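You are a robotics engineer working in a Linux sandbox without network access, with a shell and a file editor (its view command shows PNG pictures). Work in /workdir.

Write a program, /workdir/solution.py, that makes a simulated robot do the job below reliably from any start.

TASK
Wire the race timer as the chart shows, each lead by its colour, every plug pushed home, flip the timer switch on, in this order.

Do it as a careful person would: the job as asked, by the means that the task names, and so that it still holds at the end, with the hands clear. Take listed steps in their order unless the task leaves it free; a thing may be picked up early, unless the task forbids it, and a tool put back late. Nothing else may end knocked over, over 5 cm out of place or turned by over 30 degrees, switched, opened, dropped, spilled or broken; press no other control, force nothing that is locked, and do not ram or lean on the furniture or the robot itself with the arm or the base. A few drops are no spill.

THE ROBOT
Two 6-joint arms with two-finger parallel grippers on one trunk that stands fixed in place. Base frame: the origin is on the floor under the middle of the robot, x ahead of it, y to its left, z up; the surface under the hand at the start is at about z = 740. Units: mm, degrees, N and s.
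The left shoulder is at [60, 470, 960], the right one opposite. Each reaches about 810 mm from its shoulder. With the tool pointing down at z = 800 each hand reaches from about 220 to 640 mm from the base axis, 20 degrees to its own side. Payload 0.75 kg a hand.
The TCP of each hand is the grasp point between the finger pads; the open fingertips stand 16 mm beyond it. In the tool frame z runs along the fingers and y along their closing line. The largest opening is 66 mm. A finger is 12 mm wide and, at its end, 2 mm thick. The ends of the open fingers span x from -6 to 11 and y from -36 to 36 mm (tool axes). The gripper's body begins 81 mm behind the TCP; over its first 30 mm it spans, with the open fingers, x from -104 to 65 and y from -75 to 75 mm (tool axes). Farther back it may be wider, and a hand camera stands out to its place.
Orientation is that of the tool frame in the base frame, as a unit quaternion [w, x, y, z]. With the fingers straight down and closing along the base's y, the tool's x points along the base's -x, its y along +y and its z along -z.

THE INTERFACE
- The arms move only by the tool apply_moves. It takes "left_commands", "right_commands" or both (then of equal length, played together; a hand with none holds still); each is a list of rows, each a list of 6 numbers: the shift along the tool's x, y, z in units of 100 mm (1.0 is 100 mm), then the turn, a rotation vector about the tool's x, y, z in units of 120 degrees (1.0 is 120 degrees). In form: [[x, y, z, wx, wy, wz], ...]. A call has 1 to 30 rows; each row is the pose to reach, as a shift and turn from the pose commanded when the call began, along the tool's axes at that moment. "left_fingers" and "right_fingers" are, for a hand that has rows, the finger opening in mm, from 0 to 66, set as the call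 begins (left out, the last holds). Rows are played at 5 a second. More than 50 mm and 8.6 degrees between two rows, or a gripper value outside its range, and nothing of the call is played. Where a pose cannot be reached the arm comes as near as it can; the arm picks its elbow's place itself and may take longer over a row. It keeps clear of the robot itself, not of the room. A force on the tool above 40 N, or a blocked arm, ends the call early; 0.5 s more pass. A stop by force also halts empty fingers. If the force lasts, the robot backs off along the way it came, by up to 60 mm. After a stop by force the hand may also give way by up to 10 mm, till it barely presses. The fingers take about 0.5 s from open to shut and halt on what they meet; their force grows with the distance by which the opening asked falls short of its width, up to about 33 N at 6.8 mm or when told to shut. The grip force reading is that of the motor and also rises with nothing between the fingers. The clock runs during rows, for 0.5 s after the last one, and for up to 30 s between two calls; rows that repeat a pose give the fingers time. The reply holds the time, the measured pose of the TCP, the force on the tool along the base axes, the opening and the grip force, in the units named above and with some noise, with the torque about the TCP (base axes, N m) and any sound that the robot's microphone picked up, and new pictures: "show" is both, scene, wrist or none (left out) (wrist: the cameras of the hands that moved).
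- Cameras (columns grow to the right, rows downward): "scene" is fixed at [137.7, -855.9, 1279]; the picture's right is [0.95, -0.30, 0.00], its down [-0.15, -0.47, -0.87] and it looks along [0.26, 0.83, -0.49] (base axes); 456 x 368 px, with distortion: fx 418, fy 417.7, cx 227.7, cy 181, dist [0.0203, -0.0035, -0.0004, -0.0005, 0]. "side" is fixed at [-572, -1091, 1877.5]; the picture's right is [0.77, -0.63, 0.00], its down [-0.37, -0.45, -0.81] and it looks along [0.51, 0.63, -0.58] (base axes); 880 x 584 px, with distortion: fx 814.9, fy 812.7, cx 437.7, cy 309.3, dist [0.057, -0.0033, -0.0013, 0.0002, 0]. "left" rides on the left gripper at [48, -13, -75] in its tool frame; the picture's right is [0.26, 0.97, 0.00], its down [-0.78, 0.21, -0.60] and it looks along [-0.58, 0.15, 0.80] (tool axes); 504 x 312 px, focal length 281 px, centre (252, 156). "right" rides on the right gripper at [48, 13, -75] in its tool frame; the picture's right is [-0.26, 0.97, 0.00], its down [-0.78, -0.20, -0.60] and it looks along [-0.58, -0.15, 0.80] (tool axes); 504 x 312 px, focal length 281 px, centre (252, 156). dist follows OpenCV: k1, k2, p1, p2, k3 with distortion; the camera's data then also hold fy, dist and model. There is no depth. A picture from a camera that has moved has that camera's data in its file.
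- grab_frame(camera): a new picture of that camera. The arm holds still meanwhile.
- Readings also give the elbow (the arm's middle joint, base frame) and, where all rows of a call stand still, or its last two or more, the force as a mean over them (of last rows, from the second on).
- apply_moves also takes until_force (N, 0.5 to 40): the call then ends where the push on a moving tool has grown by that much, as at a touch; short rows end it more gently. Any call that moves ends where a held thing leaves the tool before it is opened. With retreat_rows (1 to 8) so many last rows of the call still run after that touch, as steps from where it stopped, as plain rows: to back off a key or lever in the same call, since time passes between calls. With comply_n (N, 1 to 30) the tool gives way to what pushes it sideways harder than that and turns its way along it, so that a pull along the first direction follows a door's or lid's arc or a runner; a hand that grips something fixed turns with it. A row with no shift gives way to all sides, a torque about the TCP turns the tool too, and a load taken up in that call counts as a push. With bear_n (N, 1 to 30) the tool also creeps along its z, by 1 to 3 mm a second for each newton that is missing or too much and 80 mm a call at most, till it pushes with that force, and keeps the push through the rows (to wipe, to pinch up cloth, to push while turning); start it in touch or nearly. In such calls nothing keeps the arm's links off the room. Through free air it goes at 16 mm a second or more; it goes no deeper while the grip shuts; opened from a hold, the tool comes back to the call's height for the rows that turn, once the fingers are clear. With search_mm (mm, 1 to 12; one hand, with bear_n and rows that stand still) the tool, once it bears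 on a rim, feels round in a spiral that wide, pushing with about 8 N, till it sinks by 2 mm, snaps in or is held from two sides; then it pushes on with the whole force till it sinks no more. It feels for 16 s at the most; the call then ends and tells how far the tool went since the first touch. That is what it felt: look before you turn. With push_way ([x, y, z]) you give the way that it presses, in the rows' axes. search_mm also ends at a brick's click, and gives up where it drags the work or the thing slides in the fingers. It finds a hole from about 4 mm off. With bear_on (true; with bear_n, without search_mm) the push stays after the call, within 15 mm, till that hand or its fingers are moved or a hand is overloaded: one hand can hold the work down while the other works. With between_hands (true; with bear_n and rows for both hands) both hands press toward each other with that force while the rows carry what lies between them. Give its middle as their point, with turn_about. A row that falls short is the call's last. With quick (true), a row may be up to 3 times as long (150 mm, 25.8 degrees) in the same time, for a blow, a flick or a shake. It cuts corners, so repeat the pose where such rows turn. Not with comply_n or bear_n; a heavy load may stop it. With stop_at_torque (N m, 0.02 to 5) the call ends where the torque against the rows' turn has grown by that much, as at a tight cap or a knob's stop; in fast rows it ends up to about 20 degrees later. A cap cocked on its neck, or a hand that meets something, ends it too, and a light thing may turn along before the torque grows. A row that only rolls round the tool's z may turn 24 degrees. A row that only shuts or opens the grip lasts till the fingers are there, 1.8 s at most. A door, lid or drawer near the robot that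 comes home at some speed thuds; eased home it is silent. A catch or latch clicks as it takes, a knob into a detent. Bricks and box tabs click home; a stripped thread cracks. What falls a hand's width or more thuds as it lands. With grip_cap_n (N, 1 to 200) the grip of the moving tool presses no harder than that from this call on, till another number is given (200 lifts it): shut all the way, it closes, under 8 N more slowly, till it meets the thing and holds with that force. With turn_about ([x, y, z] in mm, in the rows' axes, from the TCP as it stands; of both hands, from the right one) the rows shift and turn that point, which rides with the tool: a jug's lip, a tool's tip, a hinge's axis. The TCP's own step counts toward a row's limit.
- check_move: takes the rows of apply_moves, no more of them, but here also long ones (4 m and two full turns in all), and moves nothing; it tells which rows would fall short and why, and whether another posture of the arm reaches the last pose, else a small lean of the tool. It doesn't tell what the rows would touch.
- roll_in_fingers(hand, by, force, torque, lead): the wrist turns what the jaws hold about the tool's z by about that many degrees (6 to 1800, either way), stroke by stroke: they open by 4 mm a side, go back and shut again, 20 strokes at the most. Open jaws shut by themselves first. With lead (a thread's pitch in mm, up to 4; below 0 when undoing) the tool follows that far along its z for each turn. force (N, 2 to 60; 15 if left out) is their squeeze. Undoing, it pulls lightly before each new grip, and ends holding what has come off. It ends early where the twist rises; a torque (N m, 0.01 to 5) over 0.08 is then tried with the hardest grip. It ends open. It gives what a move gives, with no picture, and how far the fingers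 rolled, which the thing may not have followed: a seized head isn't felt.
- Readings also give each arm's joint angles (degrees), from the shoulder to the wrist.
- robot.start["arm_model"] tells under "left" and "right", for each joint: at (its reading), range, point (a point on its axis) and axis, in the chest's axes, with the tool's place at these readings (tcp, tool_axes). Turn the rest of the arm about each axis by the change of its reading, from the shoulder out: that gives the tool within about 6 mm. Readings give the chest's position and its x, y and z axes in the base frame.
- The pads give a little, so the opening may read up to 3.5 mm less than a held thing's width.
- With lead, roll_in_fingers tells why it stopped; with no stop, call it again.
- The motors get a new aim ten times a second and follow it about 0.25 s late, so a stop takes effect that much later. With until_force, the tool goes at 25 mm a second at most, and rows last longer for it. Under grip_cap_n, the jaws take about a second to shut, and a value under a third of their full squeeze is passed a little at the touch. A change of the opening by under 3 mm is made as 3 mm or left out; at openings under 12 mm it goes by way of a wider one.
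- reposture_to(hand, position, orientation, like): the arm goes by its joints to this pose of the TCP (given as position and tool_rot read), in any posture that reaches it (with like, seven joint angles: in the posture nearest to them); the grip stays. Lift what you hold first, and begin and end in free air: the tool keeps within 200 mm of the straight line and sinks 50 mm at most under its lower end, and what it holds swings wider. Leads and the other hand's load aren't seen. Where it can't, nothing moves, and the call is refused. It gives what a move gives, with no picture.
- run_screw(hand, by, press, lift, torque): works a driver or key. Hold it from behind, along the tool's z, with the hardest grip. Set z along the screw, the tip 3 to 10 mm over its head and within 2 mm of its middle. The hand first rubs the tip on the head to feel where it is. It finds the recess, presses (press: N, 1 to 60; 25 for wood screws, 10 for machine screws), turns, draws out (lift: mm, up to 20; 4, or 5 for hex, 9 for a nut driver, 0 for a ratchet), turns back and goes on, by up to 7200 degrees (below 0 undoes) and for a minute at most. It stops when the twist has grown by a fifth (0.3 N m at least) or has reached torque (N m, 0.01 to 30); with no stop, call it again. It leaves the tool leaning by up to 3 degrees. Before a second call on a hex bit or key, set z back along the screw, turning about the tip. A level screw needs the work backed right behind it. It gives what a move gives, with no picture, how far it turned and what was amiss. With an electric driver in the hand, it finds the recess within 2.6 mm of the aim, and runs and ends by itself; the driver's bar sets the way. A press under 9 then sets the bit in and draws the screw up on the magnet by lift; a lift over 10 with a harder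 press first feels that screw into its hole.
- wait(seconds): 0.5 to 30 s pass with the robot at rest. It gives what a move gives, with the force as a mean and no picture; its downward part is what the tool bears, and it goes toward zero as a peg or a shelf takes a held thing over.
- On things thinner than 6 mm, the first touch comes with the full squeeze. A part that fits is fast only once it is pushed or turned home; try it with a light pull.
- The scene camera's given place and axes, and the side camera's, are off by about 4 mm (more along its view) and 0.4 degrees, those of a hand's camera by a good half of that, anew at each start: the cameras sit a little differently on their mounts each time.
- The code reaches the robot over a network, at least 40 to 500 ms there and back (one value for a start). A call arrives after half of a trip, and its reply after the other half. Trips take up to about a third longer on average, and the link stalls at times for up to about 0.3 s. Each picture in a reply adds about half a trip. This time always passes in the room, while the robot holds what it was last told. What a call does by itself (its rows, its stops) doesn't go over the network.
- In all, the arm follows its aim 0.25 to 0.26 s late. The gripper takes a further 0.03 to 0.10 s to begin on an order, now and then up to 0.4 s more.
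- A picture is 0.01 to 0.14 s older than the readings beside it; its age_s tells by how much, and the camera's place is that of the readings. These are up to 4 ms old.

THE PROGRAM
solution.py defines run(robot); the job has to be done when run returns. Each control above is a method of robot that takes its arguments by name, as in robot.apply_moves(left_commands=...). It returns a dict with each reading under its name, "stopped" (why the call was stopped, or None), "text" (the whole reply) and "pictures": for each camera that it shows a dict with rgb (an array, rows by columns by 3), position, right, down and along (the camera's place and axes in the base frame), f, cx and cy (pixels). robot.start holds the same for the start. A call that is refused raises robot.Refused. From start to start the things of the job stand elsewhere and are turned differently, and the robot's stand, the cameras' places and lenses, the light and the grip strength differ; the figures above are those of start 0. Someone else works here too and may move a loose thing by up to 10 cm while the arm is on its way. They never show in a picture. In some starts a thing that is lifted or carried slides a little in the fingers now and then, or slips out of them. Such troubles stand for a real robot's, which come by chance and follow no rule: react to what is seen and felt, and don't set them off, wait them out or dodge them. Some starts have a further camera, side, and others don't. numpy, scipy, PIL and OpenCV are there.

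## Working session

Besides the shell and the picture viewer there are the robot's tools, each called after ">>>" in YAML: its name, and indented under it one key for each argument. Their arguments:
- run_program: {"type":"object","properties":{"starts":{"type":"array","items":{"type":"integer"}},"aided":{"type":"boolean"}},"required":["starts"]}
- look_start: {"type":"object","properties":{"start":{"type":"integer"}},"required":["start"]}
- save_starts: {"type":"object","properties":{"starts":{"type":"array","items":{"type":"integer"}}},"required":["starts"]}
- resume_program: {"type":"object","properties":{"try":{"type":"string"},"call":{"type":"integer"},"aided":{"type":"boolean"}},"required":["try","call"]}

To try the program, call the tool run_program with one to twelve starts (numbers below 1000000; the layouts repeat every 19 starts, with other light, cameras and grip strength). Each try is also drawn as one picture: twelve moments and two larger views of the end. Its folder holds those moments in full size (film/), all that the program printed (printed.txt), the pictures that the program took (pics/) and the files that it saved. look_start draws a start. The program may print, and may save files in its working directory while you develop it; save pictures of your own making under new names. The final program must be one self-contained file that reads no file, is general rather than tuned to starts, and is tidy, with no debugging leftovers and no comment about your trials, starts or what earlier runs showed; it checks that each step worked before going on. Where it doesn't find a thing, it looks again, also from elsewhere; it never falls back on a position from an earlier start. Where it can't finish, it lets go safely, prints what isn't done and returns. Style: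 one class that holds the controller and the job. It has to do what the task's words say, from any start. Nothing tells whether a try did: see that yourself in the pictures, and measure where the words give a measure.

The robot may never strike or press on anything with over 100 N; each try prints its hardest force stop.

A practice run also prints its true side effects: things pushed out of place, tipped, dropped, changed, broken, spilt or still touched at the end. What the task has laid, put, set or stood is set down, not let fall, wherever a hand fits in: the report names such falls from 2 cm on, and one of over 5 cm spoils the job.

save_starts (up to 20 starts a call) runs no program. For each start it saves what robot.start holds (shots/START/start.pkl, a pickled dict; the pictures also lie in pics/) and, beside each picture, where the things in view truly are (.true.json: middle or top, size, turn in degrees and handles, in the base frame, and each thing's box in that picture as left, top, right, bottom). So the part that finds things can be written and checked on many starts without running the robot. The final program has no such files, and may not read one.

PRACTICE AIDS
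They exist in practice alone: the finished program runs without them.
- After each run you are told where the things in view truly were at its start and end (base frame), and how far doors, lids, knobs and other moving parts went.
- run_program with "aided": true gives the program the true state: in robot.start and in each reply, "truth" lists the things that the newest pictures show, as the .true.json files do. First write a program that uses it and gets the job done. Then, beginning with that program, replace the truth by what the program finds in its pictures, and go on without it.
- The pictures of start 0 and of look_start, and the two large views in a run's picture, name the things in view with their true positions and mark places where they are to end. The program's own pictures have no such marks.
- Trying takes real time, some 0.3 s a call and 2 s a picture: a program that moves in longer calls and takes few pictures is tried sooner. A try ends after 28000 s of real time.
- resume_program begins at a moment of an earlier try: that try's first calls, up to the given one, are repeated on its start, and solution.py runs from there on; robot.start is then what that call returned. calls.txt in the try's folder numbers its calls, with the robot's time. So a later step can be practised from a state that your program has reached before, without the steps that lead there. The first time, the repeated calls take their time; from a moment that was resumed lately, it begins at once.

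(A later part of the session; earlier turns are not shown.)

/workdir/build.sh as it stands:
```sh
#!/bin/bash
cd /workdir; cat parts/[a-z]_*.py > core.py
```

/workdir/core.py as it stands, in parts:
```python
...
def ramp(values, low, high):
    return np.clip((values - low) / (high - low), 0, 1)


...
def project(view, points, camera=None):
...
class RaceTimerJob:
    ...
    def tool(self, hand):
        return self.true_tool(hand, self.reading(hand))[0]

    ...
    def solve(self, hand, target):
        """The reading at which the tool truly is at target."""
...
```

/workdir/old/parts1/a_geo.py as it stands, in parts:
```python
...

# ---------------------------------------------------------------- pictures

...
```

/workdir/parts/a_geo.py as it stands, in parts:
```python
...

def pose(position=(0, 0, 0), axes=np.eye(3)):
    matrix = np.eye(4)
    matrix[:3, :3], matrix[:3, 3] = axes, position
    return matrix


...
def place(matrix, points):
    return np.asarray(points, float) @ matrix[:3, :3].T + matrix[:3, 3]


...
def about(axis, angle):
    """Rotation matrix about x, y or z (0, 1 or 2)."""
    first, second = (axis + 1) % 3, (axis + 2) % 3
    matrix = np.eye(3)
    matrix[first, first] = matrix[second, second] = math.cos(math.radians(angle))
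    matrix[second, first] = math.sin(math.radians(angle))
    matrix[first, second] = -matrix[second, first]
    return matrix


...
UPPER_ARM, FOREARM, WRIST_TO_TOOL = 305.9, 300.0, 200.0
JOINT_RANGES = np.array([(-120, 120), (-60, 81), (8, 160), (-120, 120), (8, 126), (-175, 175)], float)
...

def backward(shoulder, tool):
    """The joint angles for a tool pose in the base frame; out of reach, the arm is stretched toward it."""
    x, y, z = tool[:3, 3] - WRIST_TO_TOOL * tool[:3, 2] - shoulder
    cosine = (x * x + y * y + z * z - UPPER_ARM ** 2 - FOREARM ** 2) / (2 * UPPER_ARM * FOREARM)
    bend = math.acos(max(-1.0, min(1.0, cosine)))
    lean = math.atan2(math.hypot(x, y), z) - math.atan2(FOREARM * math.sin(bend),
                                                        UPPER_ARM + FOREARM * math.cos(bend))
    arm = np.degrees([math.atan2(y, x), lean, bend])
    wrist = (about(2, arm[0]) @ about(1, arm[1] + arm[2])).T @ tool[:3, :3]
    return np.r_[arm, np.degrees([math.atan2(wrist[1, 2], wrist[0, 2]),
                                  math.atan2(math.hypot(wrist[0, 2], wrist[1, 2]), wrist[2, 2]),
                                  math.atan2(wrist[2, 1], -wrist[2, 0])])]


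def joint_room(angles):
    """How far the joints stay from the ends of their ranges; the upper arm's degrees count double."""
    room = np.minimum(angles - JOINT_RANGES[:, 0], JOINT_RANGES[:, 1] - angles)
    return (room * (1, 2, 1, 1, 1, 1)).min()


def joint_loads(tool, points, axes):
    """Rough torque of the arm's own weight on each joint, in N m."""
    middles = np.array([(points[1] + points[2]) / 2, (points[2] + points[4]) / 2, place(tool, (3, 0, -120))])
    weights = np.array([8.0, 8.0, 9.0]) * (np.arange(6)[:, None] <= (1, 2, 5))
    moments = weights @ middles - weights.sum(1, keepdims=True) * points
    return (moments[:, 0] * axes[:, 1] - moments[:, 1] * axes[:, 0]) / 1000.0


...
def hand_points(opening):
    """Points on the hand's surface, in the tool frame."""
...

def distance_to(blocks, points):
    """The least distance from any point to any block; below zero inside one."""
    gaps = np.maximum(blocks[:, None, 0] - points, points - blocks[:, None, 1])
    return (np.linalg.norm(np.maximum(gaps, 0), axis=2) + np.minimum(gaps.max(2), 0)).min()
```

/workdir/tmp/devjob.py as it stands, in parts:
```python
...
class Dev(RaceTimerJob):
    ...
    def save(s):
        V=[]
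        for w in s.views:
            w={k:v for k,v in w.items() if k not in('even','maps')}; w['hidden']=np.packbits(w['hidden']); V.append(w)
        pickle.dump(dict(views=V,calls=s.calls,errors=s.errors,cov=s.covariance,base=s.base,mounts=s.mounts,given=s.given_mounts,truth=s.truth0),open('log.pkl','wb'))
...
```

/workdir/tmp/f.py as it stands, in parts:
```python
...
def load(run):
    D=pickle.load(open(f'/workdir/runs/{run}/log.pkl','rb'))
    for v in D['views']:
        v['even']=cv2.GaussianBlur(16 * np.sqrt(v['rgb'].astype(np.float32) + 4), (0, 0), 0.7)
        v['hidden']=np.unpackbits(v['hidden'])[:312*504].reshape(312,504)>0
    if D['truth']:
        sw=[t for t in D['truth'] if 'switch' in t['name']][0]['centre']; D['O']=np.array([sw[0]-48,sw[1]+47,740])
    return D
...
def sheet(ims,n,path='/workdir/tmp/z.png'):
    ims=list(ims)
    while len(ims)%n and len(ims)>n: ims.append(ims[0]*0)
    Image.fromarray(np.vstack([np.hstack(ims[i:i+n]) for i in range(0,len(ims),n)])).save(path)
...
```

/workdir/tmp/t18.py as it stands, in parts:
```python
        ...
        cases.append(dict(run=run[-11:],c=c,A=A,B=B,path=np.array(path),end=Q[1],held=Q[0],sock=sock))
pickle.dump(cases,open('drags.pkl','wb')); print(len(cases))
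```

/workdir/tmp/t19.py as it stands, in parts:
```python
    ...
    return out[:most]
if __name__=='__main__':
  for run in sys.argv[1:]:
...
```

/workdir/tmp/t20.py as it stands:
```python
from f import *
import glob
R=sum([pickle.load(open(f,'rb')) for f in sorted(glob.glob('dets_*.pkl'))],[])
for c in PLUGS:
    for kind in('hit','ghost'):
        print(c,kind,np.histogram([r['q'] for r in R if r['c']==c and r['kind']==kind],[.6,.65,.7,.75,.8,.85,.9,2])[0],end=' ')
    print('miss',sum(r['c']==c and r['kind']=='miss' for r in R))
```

```bash
cd /workdir/tmp; export OMP_NUM_THREADS=1 OPENBLAS_NUM_THREADS=1; ls ../runs/019_*/log.pkl; ls dets_*; python t19.py 019_start43; cat > t21.py <<'E'
from f import *
import glob
R=sum([pickle.load(open(f,'rb')) for f in sorted(glob.glob('dets_*.pkl'))],[])
c,kinds,lo,hi=sys.argv[1].split(','),sys.argv[2].split(','),float(sys.argv[3]),float(sys.argv[4])
S=[r for r in R if r['c'] in c and r['kind'] in kinds and lo<=r['q']<hi][:40]
ims=[];D={}
for r in S:
    if r['run'] not in D: D={r['run']:load(r['run'])}
    v=D[r['run']]['views'][r['i']]
    g=np.stack(np.meshgrid(np.arange(-65,35,.56),np.arange(-30,30,.56),[4.]),-1)[:,:,0]
    im=cv2.remap(v['rgb'],project(v,place(r['pose'],g)).astype(np.float32),None,cv2.INTER_CUBIC)
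    cv2.putText(im,f"{r['run'][-2:]}:{r['i']} {r['kind'][0]} {r['q']:.2f} z{r['z']:.0f}",(2,11),0,.4,(255,0,255)); im[:,-1]=0; im[-1]=0; ims.append(im)
sheet(ims,8)
E
python t20.py; python t21.py grey hit,miss 0 0.8; cp z.png z1.png; python t21.py grey,black ghost 0.7 2; python -c "
from PIL import Image; import numpy as np
Image.fromarray(np.vstack([np.array(Image.open(f)) for f in ('z1.png','z.png')])).save('z.png')"
```

```text
../runs/019_start40/log.pkl
../runs/019_start41/log.pkl
../runs/019_start43/log.pkl
../runs/019_start44/log.pkl
../runs/019_start46/log.pkl
../runs/019_start47/log.pkl
../runs/019_start48/log.pkl
../runs/019_start49/log.pkl
../runs/019_start50/log.pkl
dets_019_start40.pkl
dets_019_start41.pkl
dets_019_start46.pkl
dets_019_start47.pkl
dets_019_start48.pkl
dets_019_start49.pkl
dets_019_start50.pkl
yellow hit [ 1  5  3  4  5  7 63] yellow ghost [9 7 2 0 0 0 1] miss 1
red hit [ 4  7  5  5 12  1 89] red ghost [ 9 13 10  3  0  0  1] miss 1
blue hit [ 0  5  9 11  6  3 62] blue ghost [3 3 0 0 0 0 1] miss 1
black hit [ 5  5  6  6  5  4 75] black ghost [53 24 13  7  1  0  1] miss 3
grey hit [ 2 11  3  9 15 17 18] grey ghost [35 26 18  7  3  6  0] miss 21
```

View /workdir/tmp/z.png

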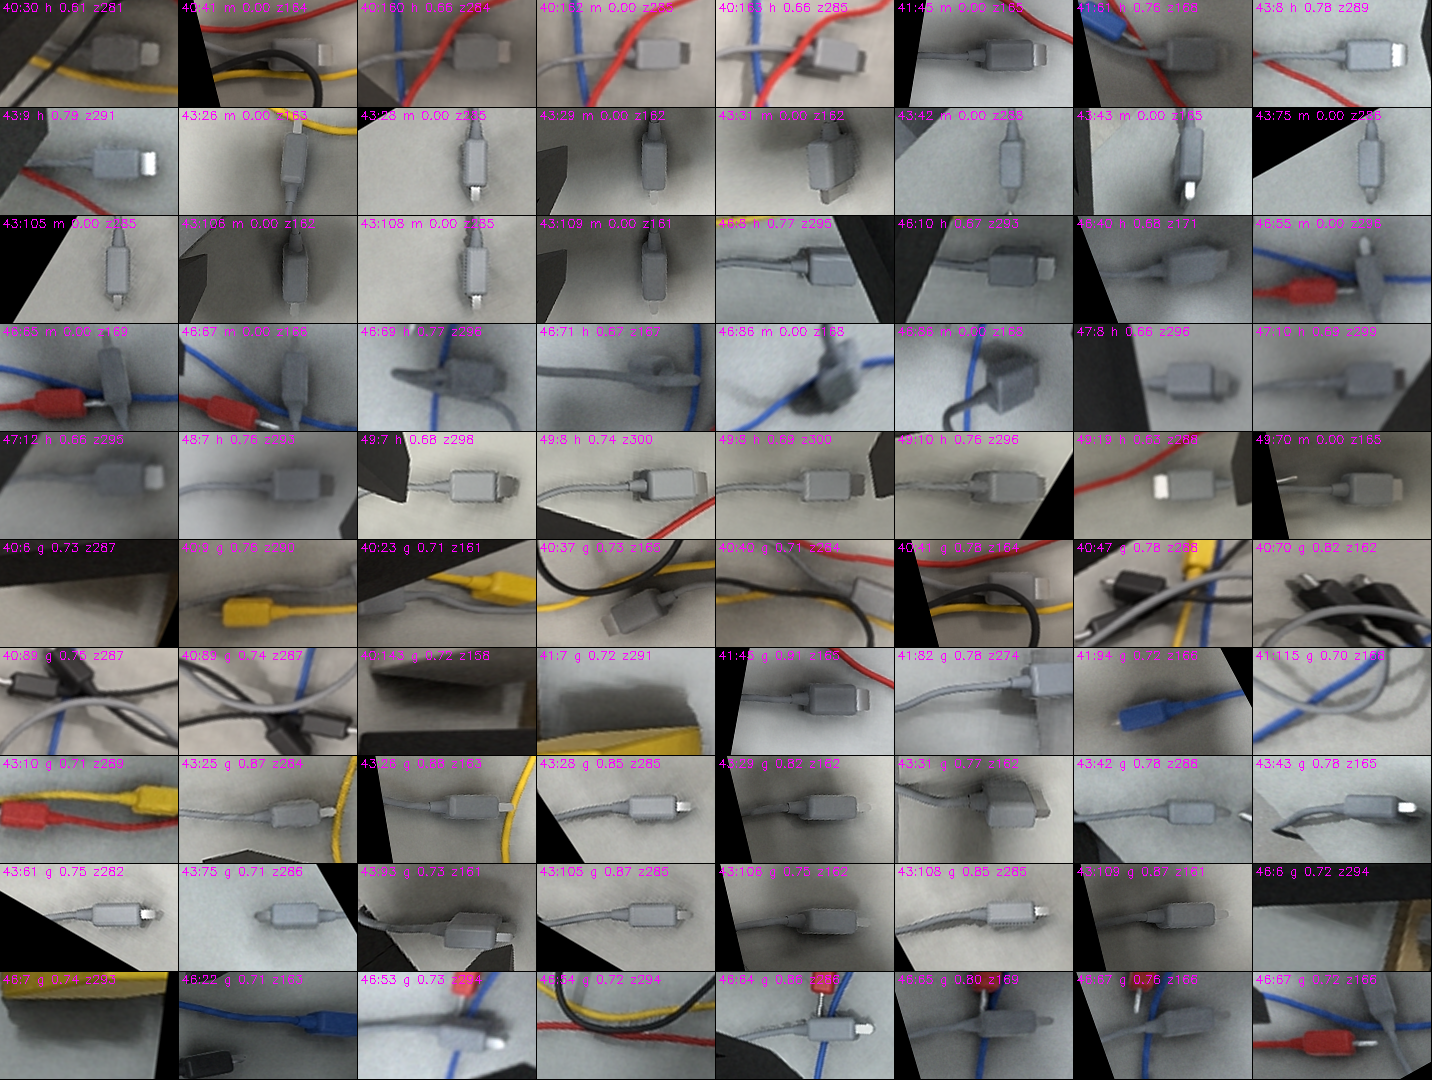

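```bash
cd /workdir; mkdir -p old/v019; cp parts/*.py tmp/devjob.py old/v019/; export OMP_NUM_THREADS=1 OPENBLAS_NUM_THREADS=1
python - <<'E'
s=open('parts/a_geo.py').read()
s=s.replace('''def pose(position=(0, 0, 0), axes=np.eye(3)):
    matrix = np.eye(4)
    matrix[:3, :3], matrix[:3, 3] = axes, position
    return matrix
''','''def pose(position=(0, 0, 0), axes=np.eye(3)):
    matrix = np.zeros(np.broadcast_shapes(np.shape(position)[:-1], np.shape(axes)[:-2]) + (4, 4))
    matrix[..., :3, :3], matrix[..., :3, 3], matrix[..., 3, 3] = axes, position, 1
    return matrix
''')
s=s.replace('''    """Rotation matrix about x, y or z (0, 1 or 2)."""
    first, second = (axis + 1) % 3, (axis + 2) % 3
    matrix = np.eye(3)
    matrix[first, first] = matrix[second, second] = math.cos(math.radians(angle))
    matrix[second, first] = math.sin(math.radians(angle))
    matrix[first, second] = -matrix[second, first]
    return matrix
''','''    """Rotation matrix (or matrices) about x, y or z (0, 1 or 2)."""
    first, second = (axis + 1) % 3, (axis + 2) % 3
    matrix = np.zeros(np.shape(angle) + (3, 3))
    matrix[..., axis, axis] = 1
    matrix[..., first, first] = matrix[..., second, second] = np.cos(np.radians(angle))
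    matrix[..., second, first] = np.sin(np.radians(angle))
    matrix[..., first, second] = -matrix[..., second, first]
    return matrix
''')
a=s.index('def backward(');b=s.index('def joint_loads(')
s=s[:a]+'''def backward(shoulder, tool):
    """The joint angles for tool poses in the base frame; out of reach, the arm is stretched toward them."""
    x, y, z = np.moveaxis(tool[..., :3, 3] - WRIST_TO_TOOL * tool[..., :3, 2] - shoulder, -1, 0)
    cosine = (x * x + y * y + z * z - UPPER_ARM ** 2 - FOREARM ** 2) / (2 * UPPER_ARM * FOREARM)
    bend = np.arccos(np.clip(cosine, -1, 1))
    lean = np.arctan2(np.hypot(x, y), z) - np.arctan2(FOREARM * np.sin(bend), UPPER_ARM + FOREARM * np.cos(bend))
    swivel = np.arctan2(y, x)
    wrist = about(1, -np.degrees(lean + bend)) @ about(2, -np.degrees(swivel)) @ tool[..., :3, :3]
    x, y, z = np.moveaxis(wrist[..., 2], -1, 0)
    return np.degrees(np.stack([swivel, lean, bend, np.arctan2(y, x), np.arctan2(np.hypot(x, y), z),
                                np.arctan2(wrist[..., 2, 1], -wrist[..., 2, 0])], -1))


def joint_room(angles):
    """How far the joints stay from the ends of their ranges; the upper arm's degrees count double."""
    room = np.minimum(angles - JOINT_RANGES[:, 0], JOINT_RANGES[:, 1] - angles)
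    return (room * (1, 2, 1, 1, 1, 1)).min(-1)


'''+s[b:]
a=s.index('def distance_to(');b=s.index('# ---------------------------------------------------------------- pictures')
s=s[:a]+'''def hand_clearance(blocks, tool, opening):
    """The least distance from the hand to any block, for one or many poses; below zero inside one."""
    points = np.float32(tool[..., :3, :3] @ hand_points(opening).T + tool[..., :3, 3:])
    gaps = (np.maximum(low - points, points - high) for low, high in np.float32(blocks)[..., None])
    return np.min([(np.linalg.norm(np.maximum(gap, 0), axis=-2) + np.minimum(gap.max(-2), 0)).min(-1)
                   for gap in gaps], 0)


'''+s[b:]
open('parts/a_geo.py','w').write(s)
E
./build.sh
cat > tmp/rod.py <<'E'
from f import *
LINKS=14
LEN={'yellow':399.,'red':428.,'blue':428.,'black':273.,'grey':273.}
def toward(a): return np.stack([np.cos(np.radians(a)),np.sin(np.radians(a))],-1)
def lay_cord(one,other,length):
    share=np.linspace(0,1,43)[:,None]; reach=np.linspace(.2,2.5,47)[:,None,None]*length/3
    curves=((1-share)**2*((1+2*share)*one[:2]-3*share*reach*toward(one[2]))+share**2*((3-2*share)*other[:2]-3*(1-share)*reach*toward(other[2])))
    arcs=np.cumsum(np.linalg.norm(np.diff(curves,axis=1,prepend=curves[:,:1]),axis=2),1)
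    best=np.argmin(abs(arcs[:,-1]-length)+0.02*abs(reach.ravel()-length/3))
    return np.transpose([np.interp(np.linspace(0,arcs[best,-1],LINKS+1),arcs[best],v) for v in curves[best].T])
def drag(cord,paths,ell,m,lift,iters=(.3,.15,.07,.03,.02)):
    steps=np.diff(cord,axis=0); link=np.linalg.norm(steps,axis=1).mean()
    ang=np.unwrap(np.r_[np.radians(paths[0,0,2])+np.pi,np.arctan2(steps[1:,1],steps[1:,0])])+0*paths[:,0,:1]
    fr=ramp(np.arange(1,LINKS+1)*link,.5*lift,lift)*1.; fr[-2:]+=np.array([.2,.8])*m/link
    Dm=np.diff(np.eye(LINKS),axis=0); K=(ell/link)**3*Dm.T@Dm
    later=np.maximum.outer(np.arange(1,LINKS),np.arange(1,LINKS))
    def nodes(held): return held[:,None,:2]+link*np.cumsum(np.stack([np.cos(ang),np.sin(ang)],-1),1)
    T=[nodes(paths[:,0])]
    for held in np.swapaxes(paths,0,1)[1:]:
        ang[:,0]=np.radians(held[:,2])+np.pi
        for eps in iters:
            slip=(nodes(held)-T[-1])/link; w=fr/np.maximum(np.linalg.norm(slip,axis=2),eps)
            pull=np.cumsum((w[...,None]*slip)[:,::-1],1)[:,::-1]; W=np.cumsum(w[:,::-1],1)[:,::-1]
            g=np.cos(ang)*pull[...,1]-np.sin(ang)*pull[...,0]+ang@K
            tension=np.abs(np.cos(ang)*pull[...,0]+np.sin(ang)*pull[...,1])
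            H=W[:,later]*np.cos(ang[:,1:,None]-ang[:,None,1:])+K[1:,1:]+tension[:,1:,None]*np.eye(LINKS-1)
            ang[:,1:]-=np.clip(np.linalg.solve(H,g[:,1:,None])[...,0],-.3,.3)
        T.append(nodes(held))
    return np.swapaxes(T,0,1)
def resample(path,n):
    arc=np.r_[0,np.cumsum(np.linalg.norm(np.diff(path,axis=0),axis=1)+1e-6)]
    return np.transpose([np.interp(np.linspace(0,arc[-1],n),arc,v) for v in path.T])
def run(cs,ell,m,lift,n=30,**k):
    path=cs['path']; A=path[0]; B=cs['B'][0][:2]; hB=cs['B'][1]; d=np.degrees(np.arctan2(*(B-A[:2])[::-1])); hB=d+(hB-d+90)%180-90
    return drag(lay_cord(A,np.r_[B,hB],LEN[cs['c']]),resample(path,n)[None],ell,m,lift,**k)[0]
C=pickle.load(open('drags.pkl','rb'))
def good(c):
    p=c['path']; return c['end'][0][2]>0 and np.linalg.norm(p[0,:2]-c['B'][0][:2])>.85*LEN[c['c']] and (p[-1,1]-p[0,1])*(p[0,1]-c['B'][0][1])>-250*150*(abs(p[-1,0])<20)
if __name__=='__main__':
    for group in (('grey',),('black',),('yellow','red','blue')):
        cs=[c for c in C if c['c'] in group and good(c)]; print(group,len(cs))
        for lift in (60,120,170):
          for ell in (50,70,90,115):
            row=[]
            for m in (50,120,250,500):
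                e=[np.linalg.norm(run(c,ell,m,lift)[-1,-1]-c['end'][0][:2]) for c in cs]; row.append('%3.0f/%3.0f'%(np.median(e),np.mean(e)))
            print(' ',lift,ell,*row)
E
cd tmp; time python rod.py
```

```text
('grey',) 12
  60 50  25/ 45  27/ 45  29/ 45  31/ 46
  60 70  26/ 47  27/ 45  28/ 45  31/ 45
  60 90  38/ 52  28/ 49  27/ 45  29/ 45
  60 115  49/ 55  40/ 53  31/ 52  28/ 46
  120 50  26/ 45  27/ 45  30/ 45  32/ 46
  120 70  26/ 48  27/ 45  28/ 45  31/ 45
  120 90  37/ 52  29/ 50  28/ 45  30/ 45
  120 115  49/ 55  40/ 53  31/ 52  28/ 46
  170 50  26/ 45  28/ 45  31/ 46  32/ 46
  170 70  27/ 48  27/ 45  29/ 45  32/ 45
  170 90  36/ 53  29/ 50  28/ 45  30/ 45
  170 115  49/ 55  39/ 54  31/ 52  29/ 46
('black',) 17
  60 50  17/ 22  22/ 24  25/ 27  29/ 28
  60 70  15/ 18  21/ 21  24/ 24  26/ 27
  60 90   6/ 12  15/ 17  22/ 21  25/ 24
  60 115  19/ 18   6/ 10  15/ 15  22/ 21
  120 50  18/ 22  22/ 25  25/ 27  29/ 28
  120 70  16/ 18  22/ 22  24/ 25  27/ 27
  120 90   7/ 12  16/ 17  22/ 21  25/ 24
  120 115  18/ 17   6/ 10  15/ 15  22/ 21
  170 50  19/ 23  23/ 25  26/ 27  29/ 29
  170 70  16/ 18  21/ 22  25/ 25  27/ 27
  170 90   7/ 12  16/ 17  22/ 21  25/ 25
  170 115  17/ 16   5/  9  16/ 15  21/ 21
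('yellow', 'red', 'blue') 15
  60 50  18/ 18  17/ 18  18/ 19  18/ 20
  60 70  17/ 18  17/ 18  18/ 19  18/ 20
  60 90  19/ 20  17/ 18  17/ 18  18/ 19
  60 115  22/ 25  17/ 19  16/ 18  16/ 18
  120 50  18/ 18  18/ 18  18/ 19  18/ 20
  120 70  17/ 18  16/ 18  17/ 19  18/ 20
  120 90  20/ 21  18/ 19  17/ 18  18/ 19
  120 115  22/ 25  18/ 20  17/ 18  16/ 18
  170 50  18/ 18  18/ 18  18/ 19  19/ 20
  170 70  16/ 18  16/ 18  17/ 19  19/ 20
  170 90  20/ 21  18/ 19  16/ 18  17/ 19
  170 115  22/ 25  18/ 20  17/ 18  15/ 18Traceback (most recent call last):
  File "<stdin>", line 48, in <module>
ValueError: substring not found

real	0m22.389s
user	0m22.034s
sys	0m0.168s
```

```bash
cd /workdir; export OMP_NUM_THREADS=1 OPENBLAS_NUM_THREADS=1; grep -n "^# ---" parts/*.py; cd tmp; python - <<'E'
from rod import *
np.set_printoptions(precision=0)
for c in sorted(C,key=lambda c:c['c']):
    if c['c']=='black' or not good(c): continue
    T=run(c,105,130,1); T2=run(c,105,130,1,n=20,iters=(.3,.1,.03)); d=T[-1,-1]-T[-1,-2]
    print(c['run'][-2:],c['c'][:3],'B',c['B'][0][:2],'model',T[-1,-1],'%.0f'%np.degrees(np.arctan2(d[1],d[0])),'coarse',T2[-1,-1]-T[-1,-1],'err',c['end'][0][:2]-T[-1,-1],'%.0f'%c['end'][1], 'min x %.0f'%T[...,0].min())
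E
```

```text
parts/a_geo.py:49:# ---------------------------------------------------------------- poses
parts/a_geo.py:122:# ---------------------------------------------------------------- the arm and the hand
parts/b_see.py:3:# ---------------------------------------------------------------- pictures
parts/b_see.py:172:# ---------------------------------------------------------------- finding the boxes
parts/c_plug.py:3:# ---------------------------------------------------------------- finding the plugs
parts/d_ctl.py:3:# ---------------------------------------------------------------- the controller and the job
43 blu B [-80.  42.] model [-68. -14.] 48 coarse [3. 5.] err [-26. -17.] 55 min x -216
46 blu B [-178.   34.] model [-178.   33.] 87 coarse [ 0. -1.] err [  1. -15.] 85 min x -215
48 blu B [-83.  62.] model [-72. -14.] 50 coarse [2. 6.] err [-23. -17.] 56 min x -214
40 gre B [-135.  266.] model [-229.  -26.] 128 coarse [1. 1.] err [30.  2.] 113 min x -241
41 gre B [-93. 448.] model [-168.  185.] 76 coarse [-0.  0.] err [-4.  4.] 71 min x -209
41 gre B [-172.  188.] model [-204.    0.] 119 coarse [-1. -1.] err [66. 11.] 56 min x -222
44 gre B [-152.  395.] model [-153.  227.] 80 coarse [-0.  0.] err [33. -3.] 65 min x -198
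44 gre B [-120.  217.] model [-231.  -29.] 127 coarse [4. 3.] err [ -55. -136.] 180 min x -241
46 gre B [-87. 150.] model [-149.   22.] 88 coarse [-6.  0.] err [   7. -134.] -87 min x -205
48 gre B [-146.  433.] model [-168.  186.] 83 coarse [-0.  0.] err [-15.   5.] 83 min x -185
48 gre B [-184.  188.] model [-206.   -1.] 120 coarse [-1. -1.] err [29. 12.] 97 min x -224
49 gre B [-183.  312.] model [-186.  150.] 87 coarse [-0.  0.] err [1. 5.] 90 min x -199
49 gre B [-185.  149.] model [-199.   -3.] 118 coarse [-2. -2.] err [-40. -40.] 133 min x -220
t0 gre B [-133.  472.] model [-168.  224.] 75 coarse [-0.  0.] err [6. 2.] 70 min x -212
t0 gre B [-162.  226.] model [-241.  -40.] 134 coarse [2. 3.] err [ 80. -44.] 34 min x -249
41 red B [-191.  333.] model [-223.   46.] 90 coarse [-1.  0.] err [-7. -4.] 96 min x -256
43 red B [-175.  445.] model [-170.  348.] 89 coarse [-1. -1.] err [-2. -1.] 91 min x -206
46 red B [-97. 344.] model [-151.   80.] 84 coarse [-0. -0.] err [29. 16.] 80 min x -209
48 red B [-231.  369.] model [-226.   60.] 101 coarse [0. 0.] err [ 1. -3.] 103 min x -232
49 red B [-74. 357.] model [-149.   44.] 67 coarse [1. 2.] err [ 32. -13.] 54 min x -232
50 red B [-104.  401.] model [-167.  -52.] 41 coarse [ 2. 17.] err [-12.  -6.] 39 min x -278
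41 yel B [ -29. -319.] model [-119.  -39.] -65 coarse [-1. -1.] err [10. 12.] -64 min x -214
43 yel B [ -81. -292.] model [-137.  -43.] -72 coarse [-1. -1.] err [-6. 18.] -77 min x -217
46 yel B [ -71. -165.] model [-89. -35.] -57 coarse [-1. -0.] err [-16.  12.] -62 min x -208
48 yel B [ -75. -289.] model [-140.  -45.] -73 coarse [-1.  0.] err [2. 9.] -74 min x -216
49 yel B [ -76. -298.] model [-137.  -14.] -59 coarse [ 0. -5.] err [31. 13.] -66 min x -230
50 yel B [-115. -122.] model [-148.  -58.] -84 coarse [-1.  1.] err [ 6. 13.] -83 min x -220
```

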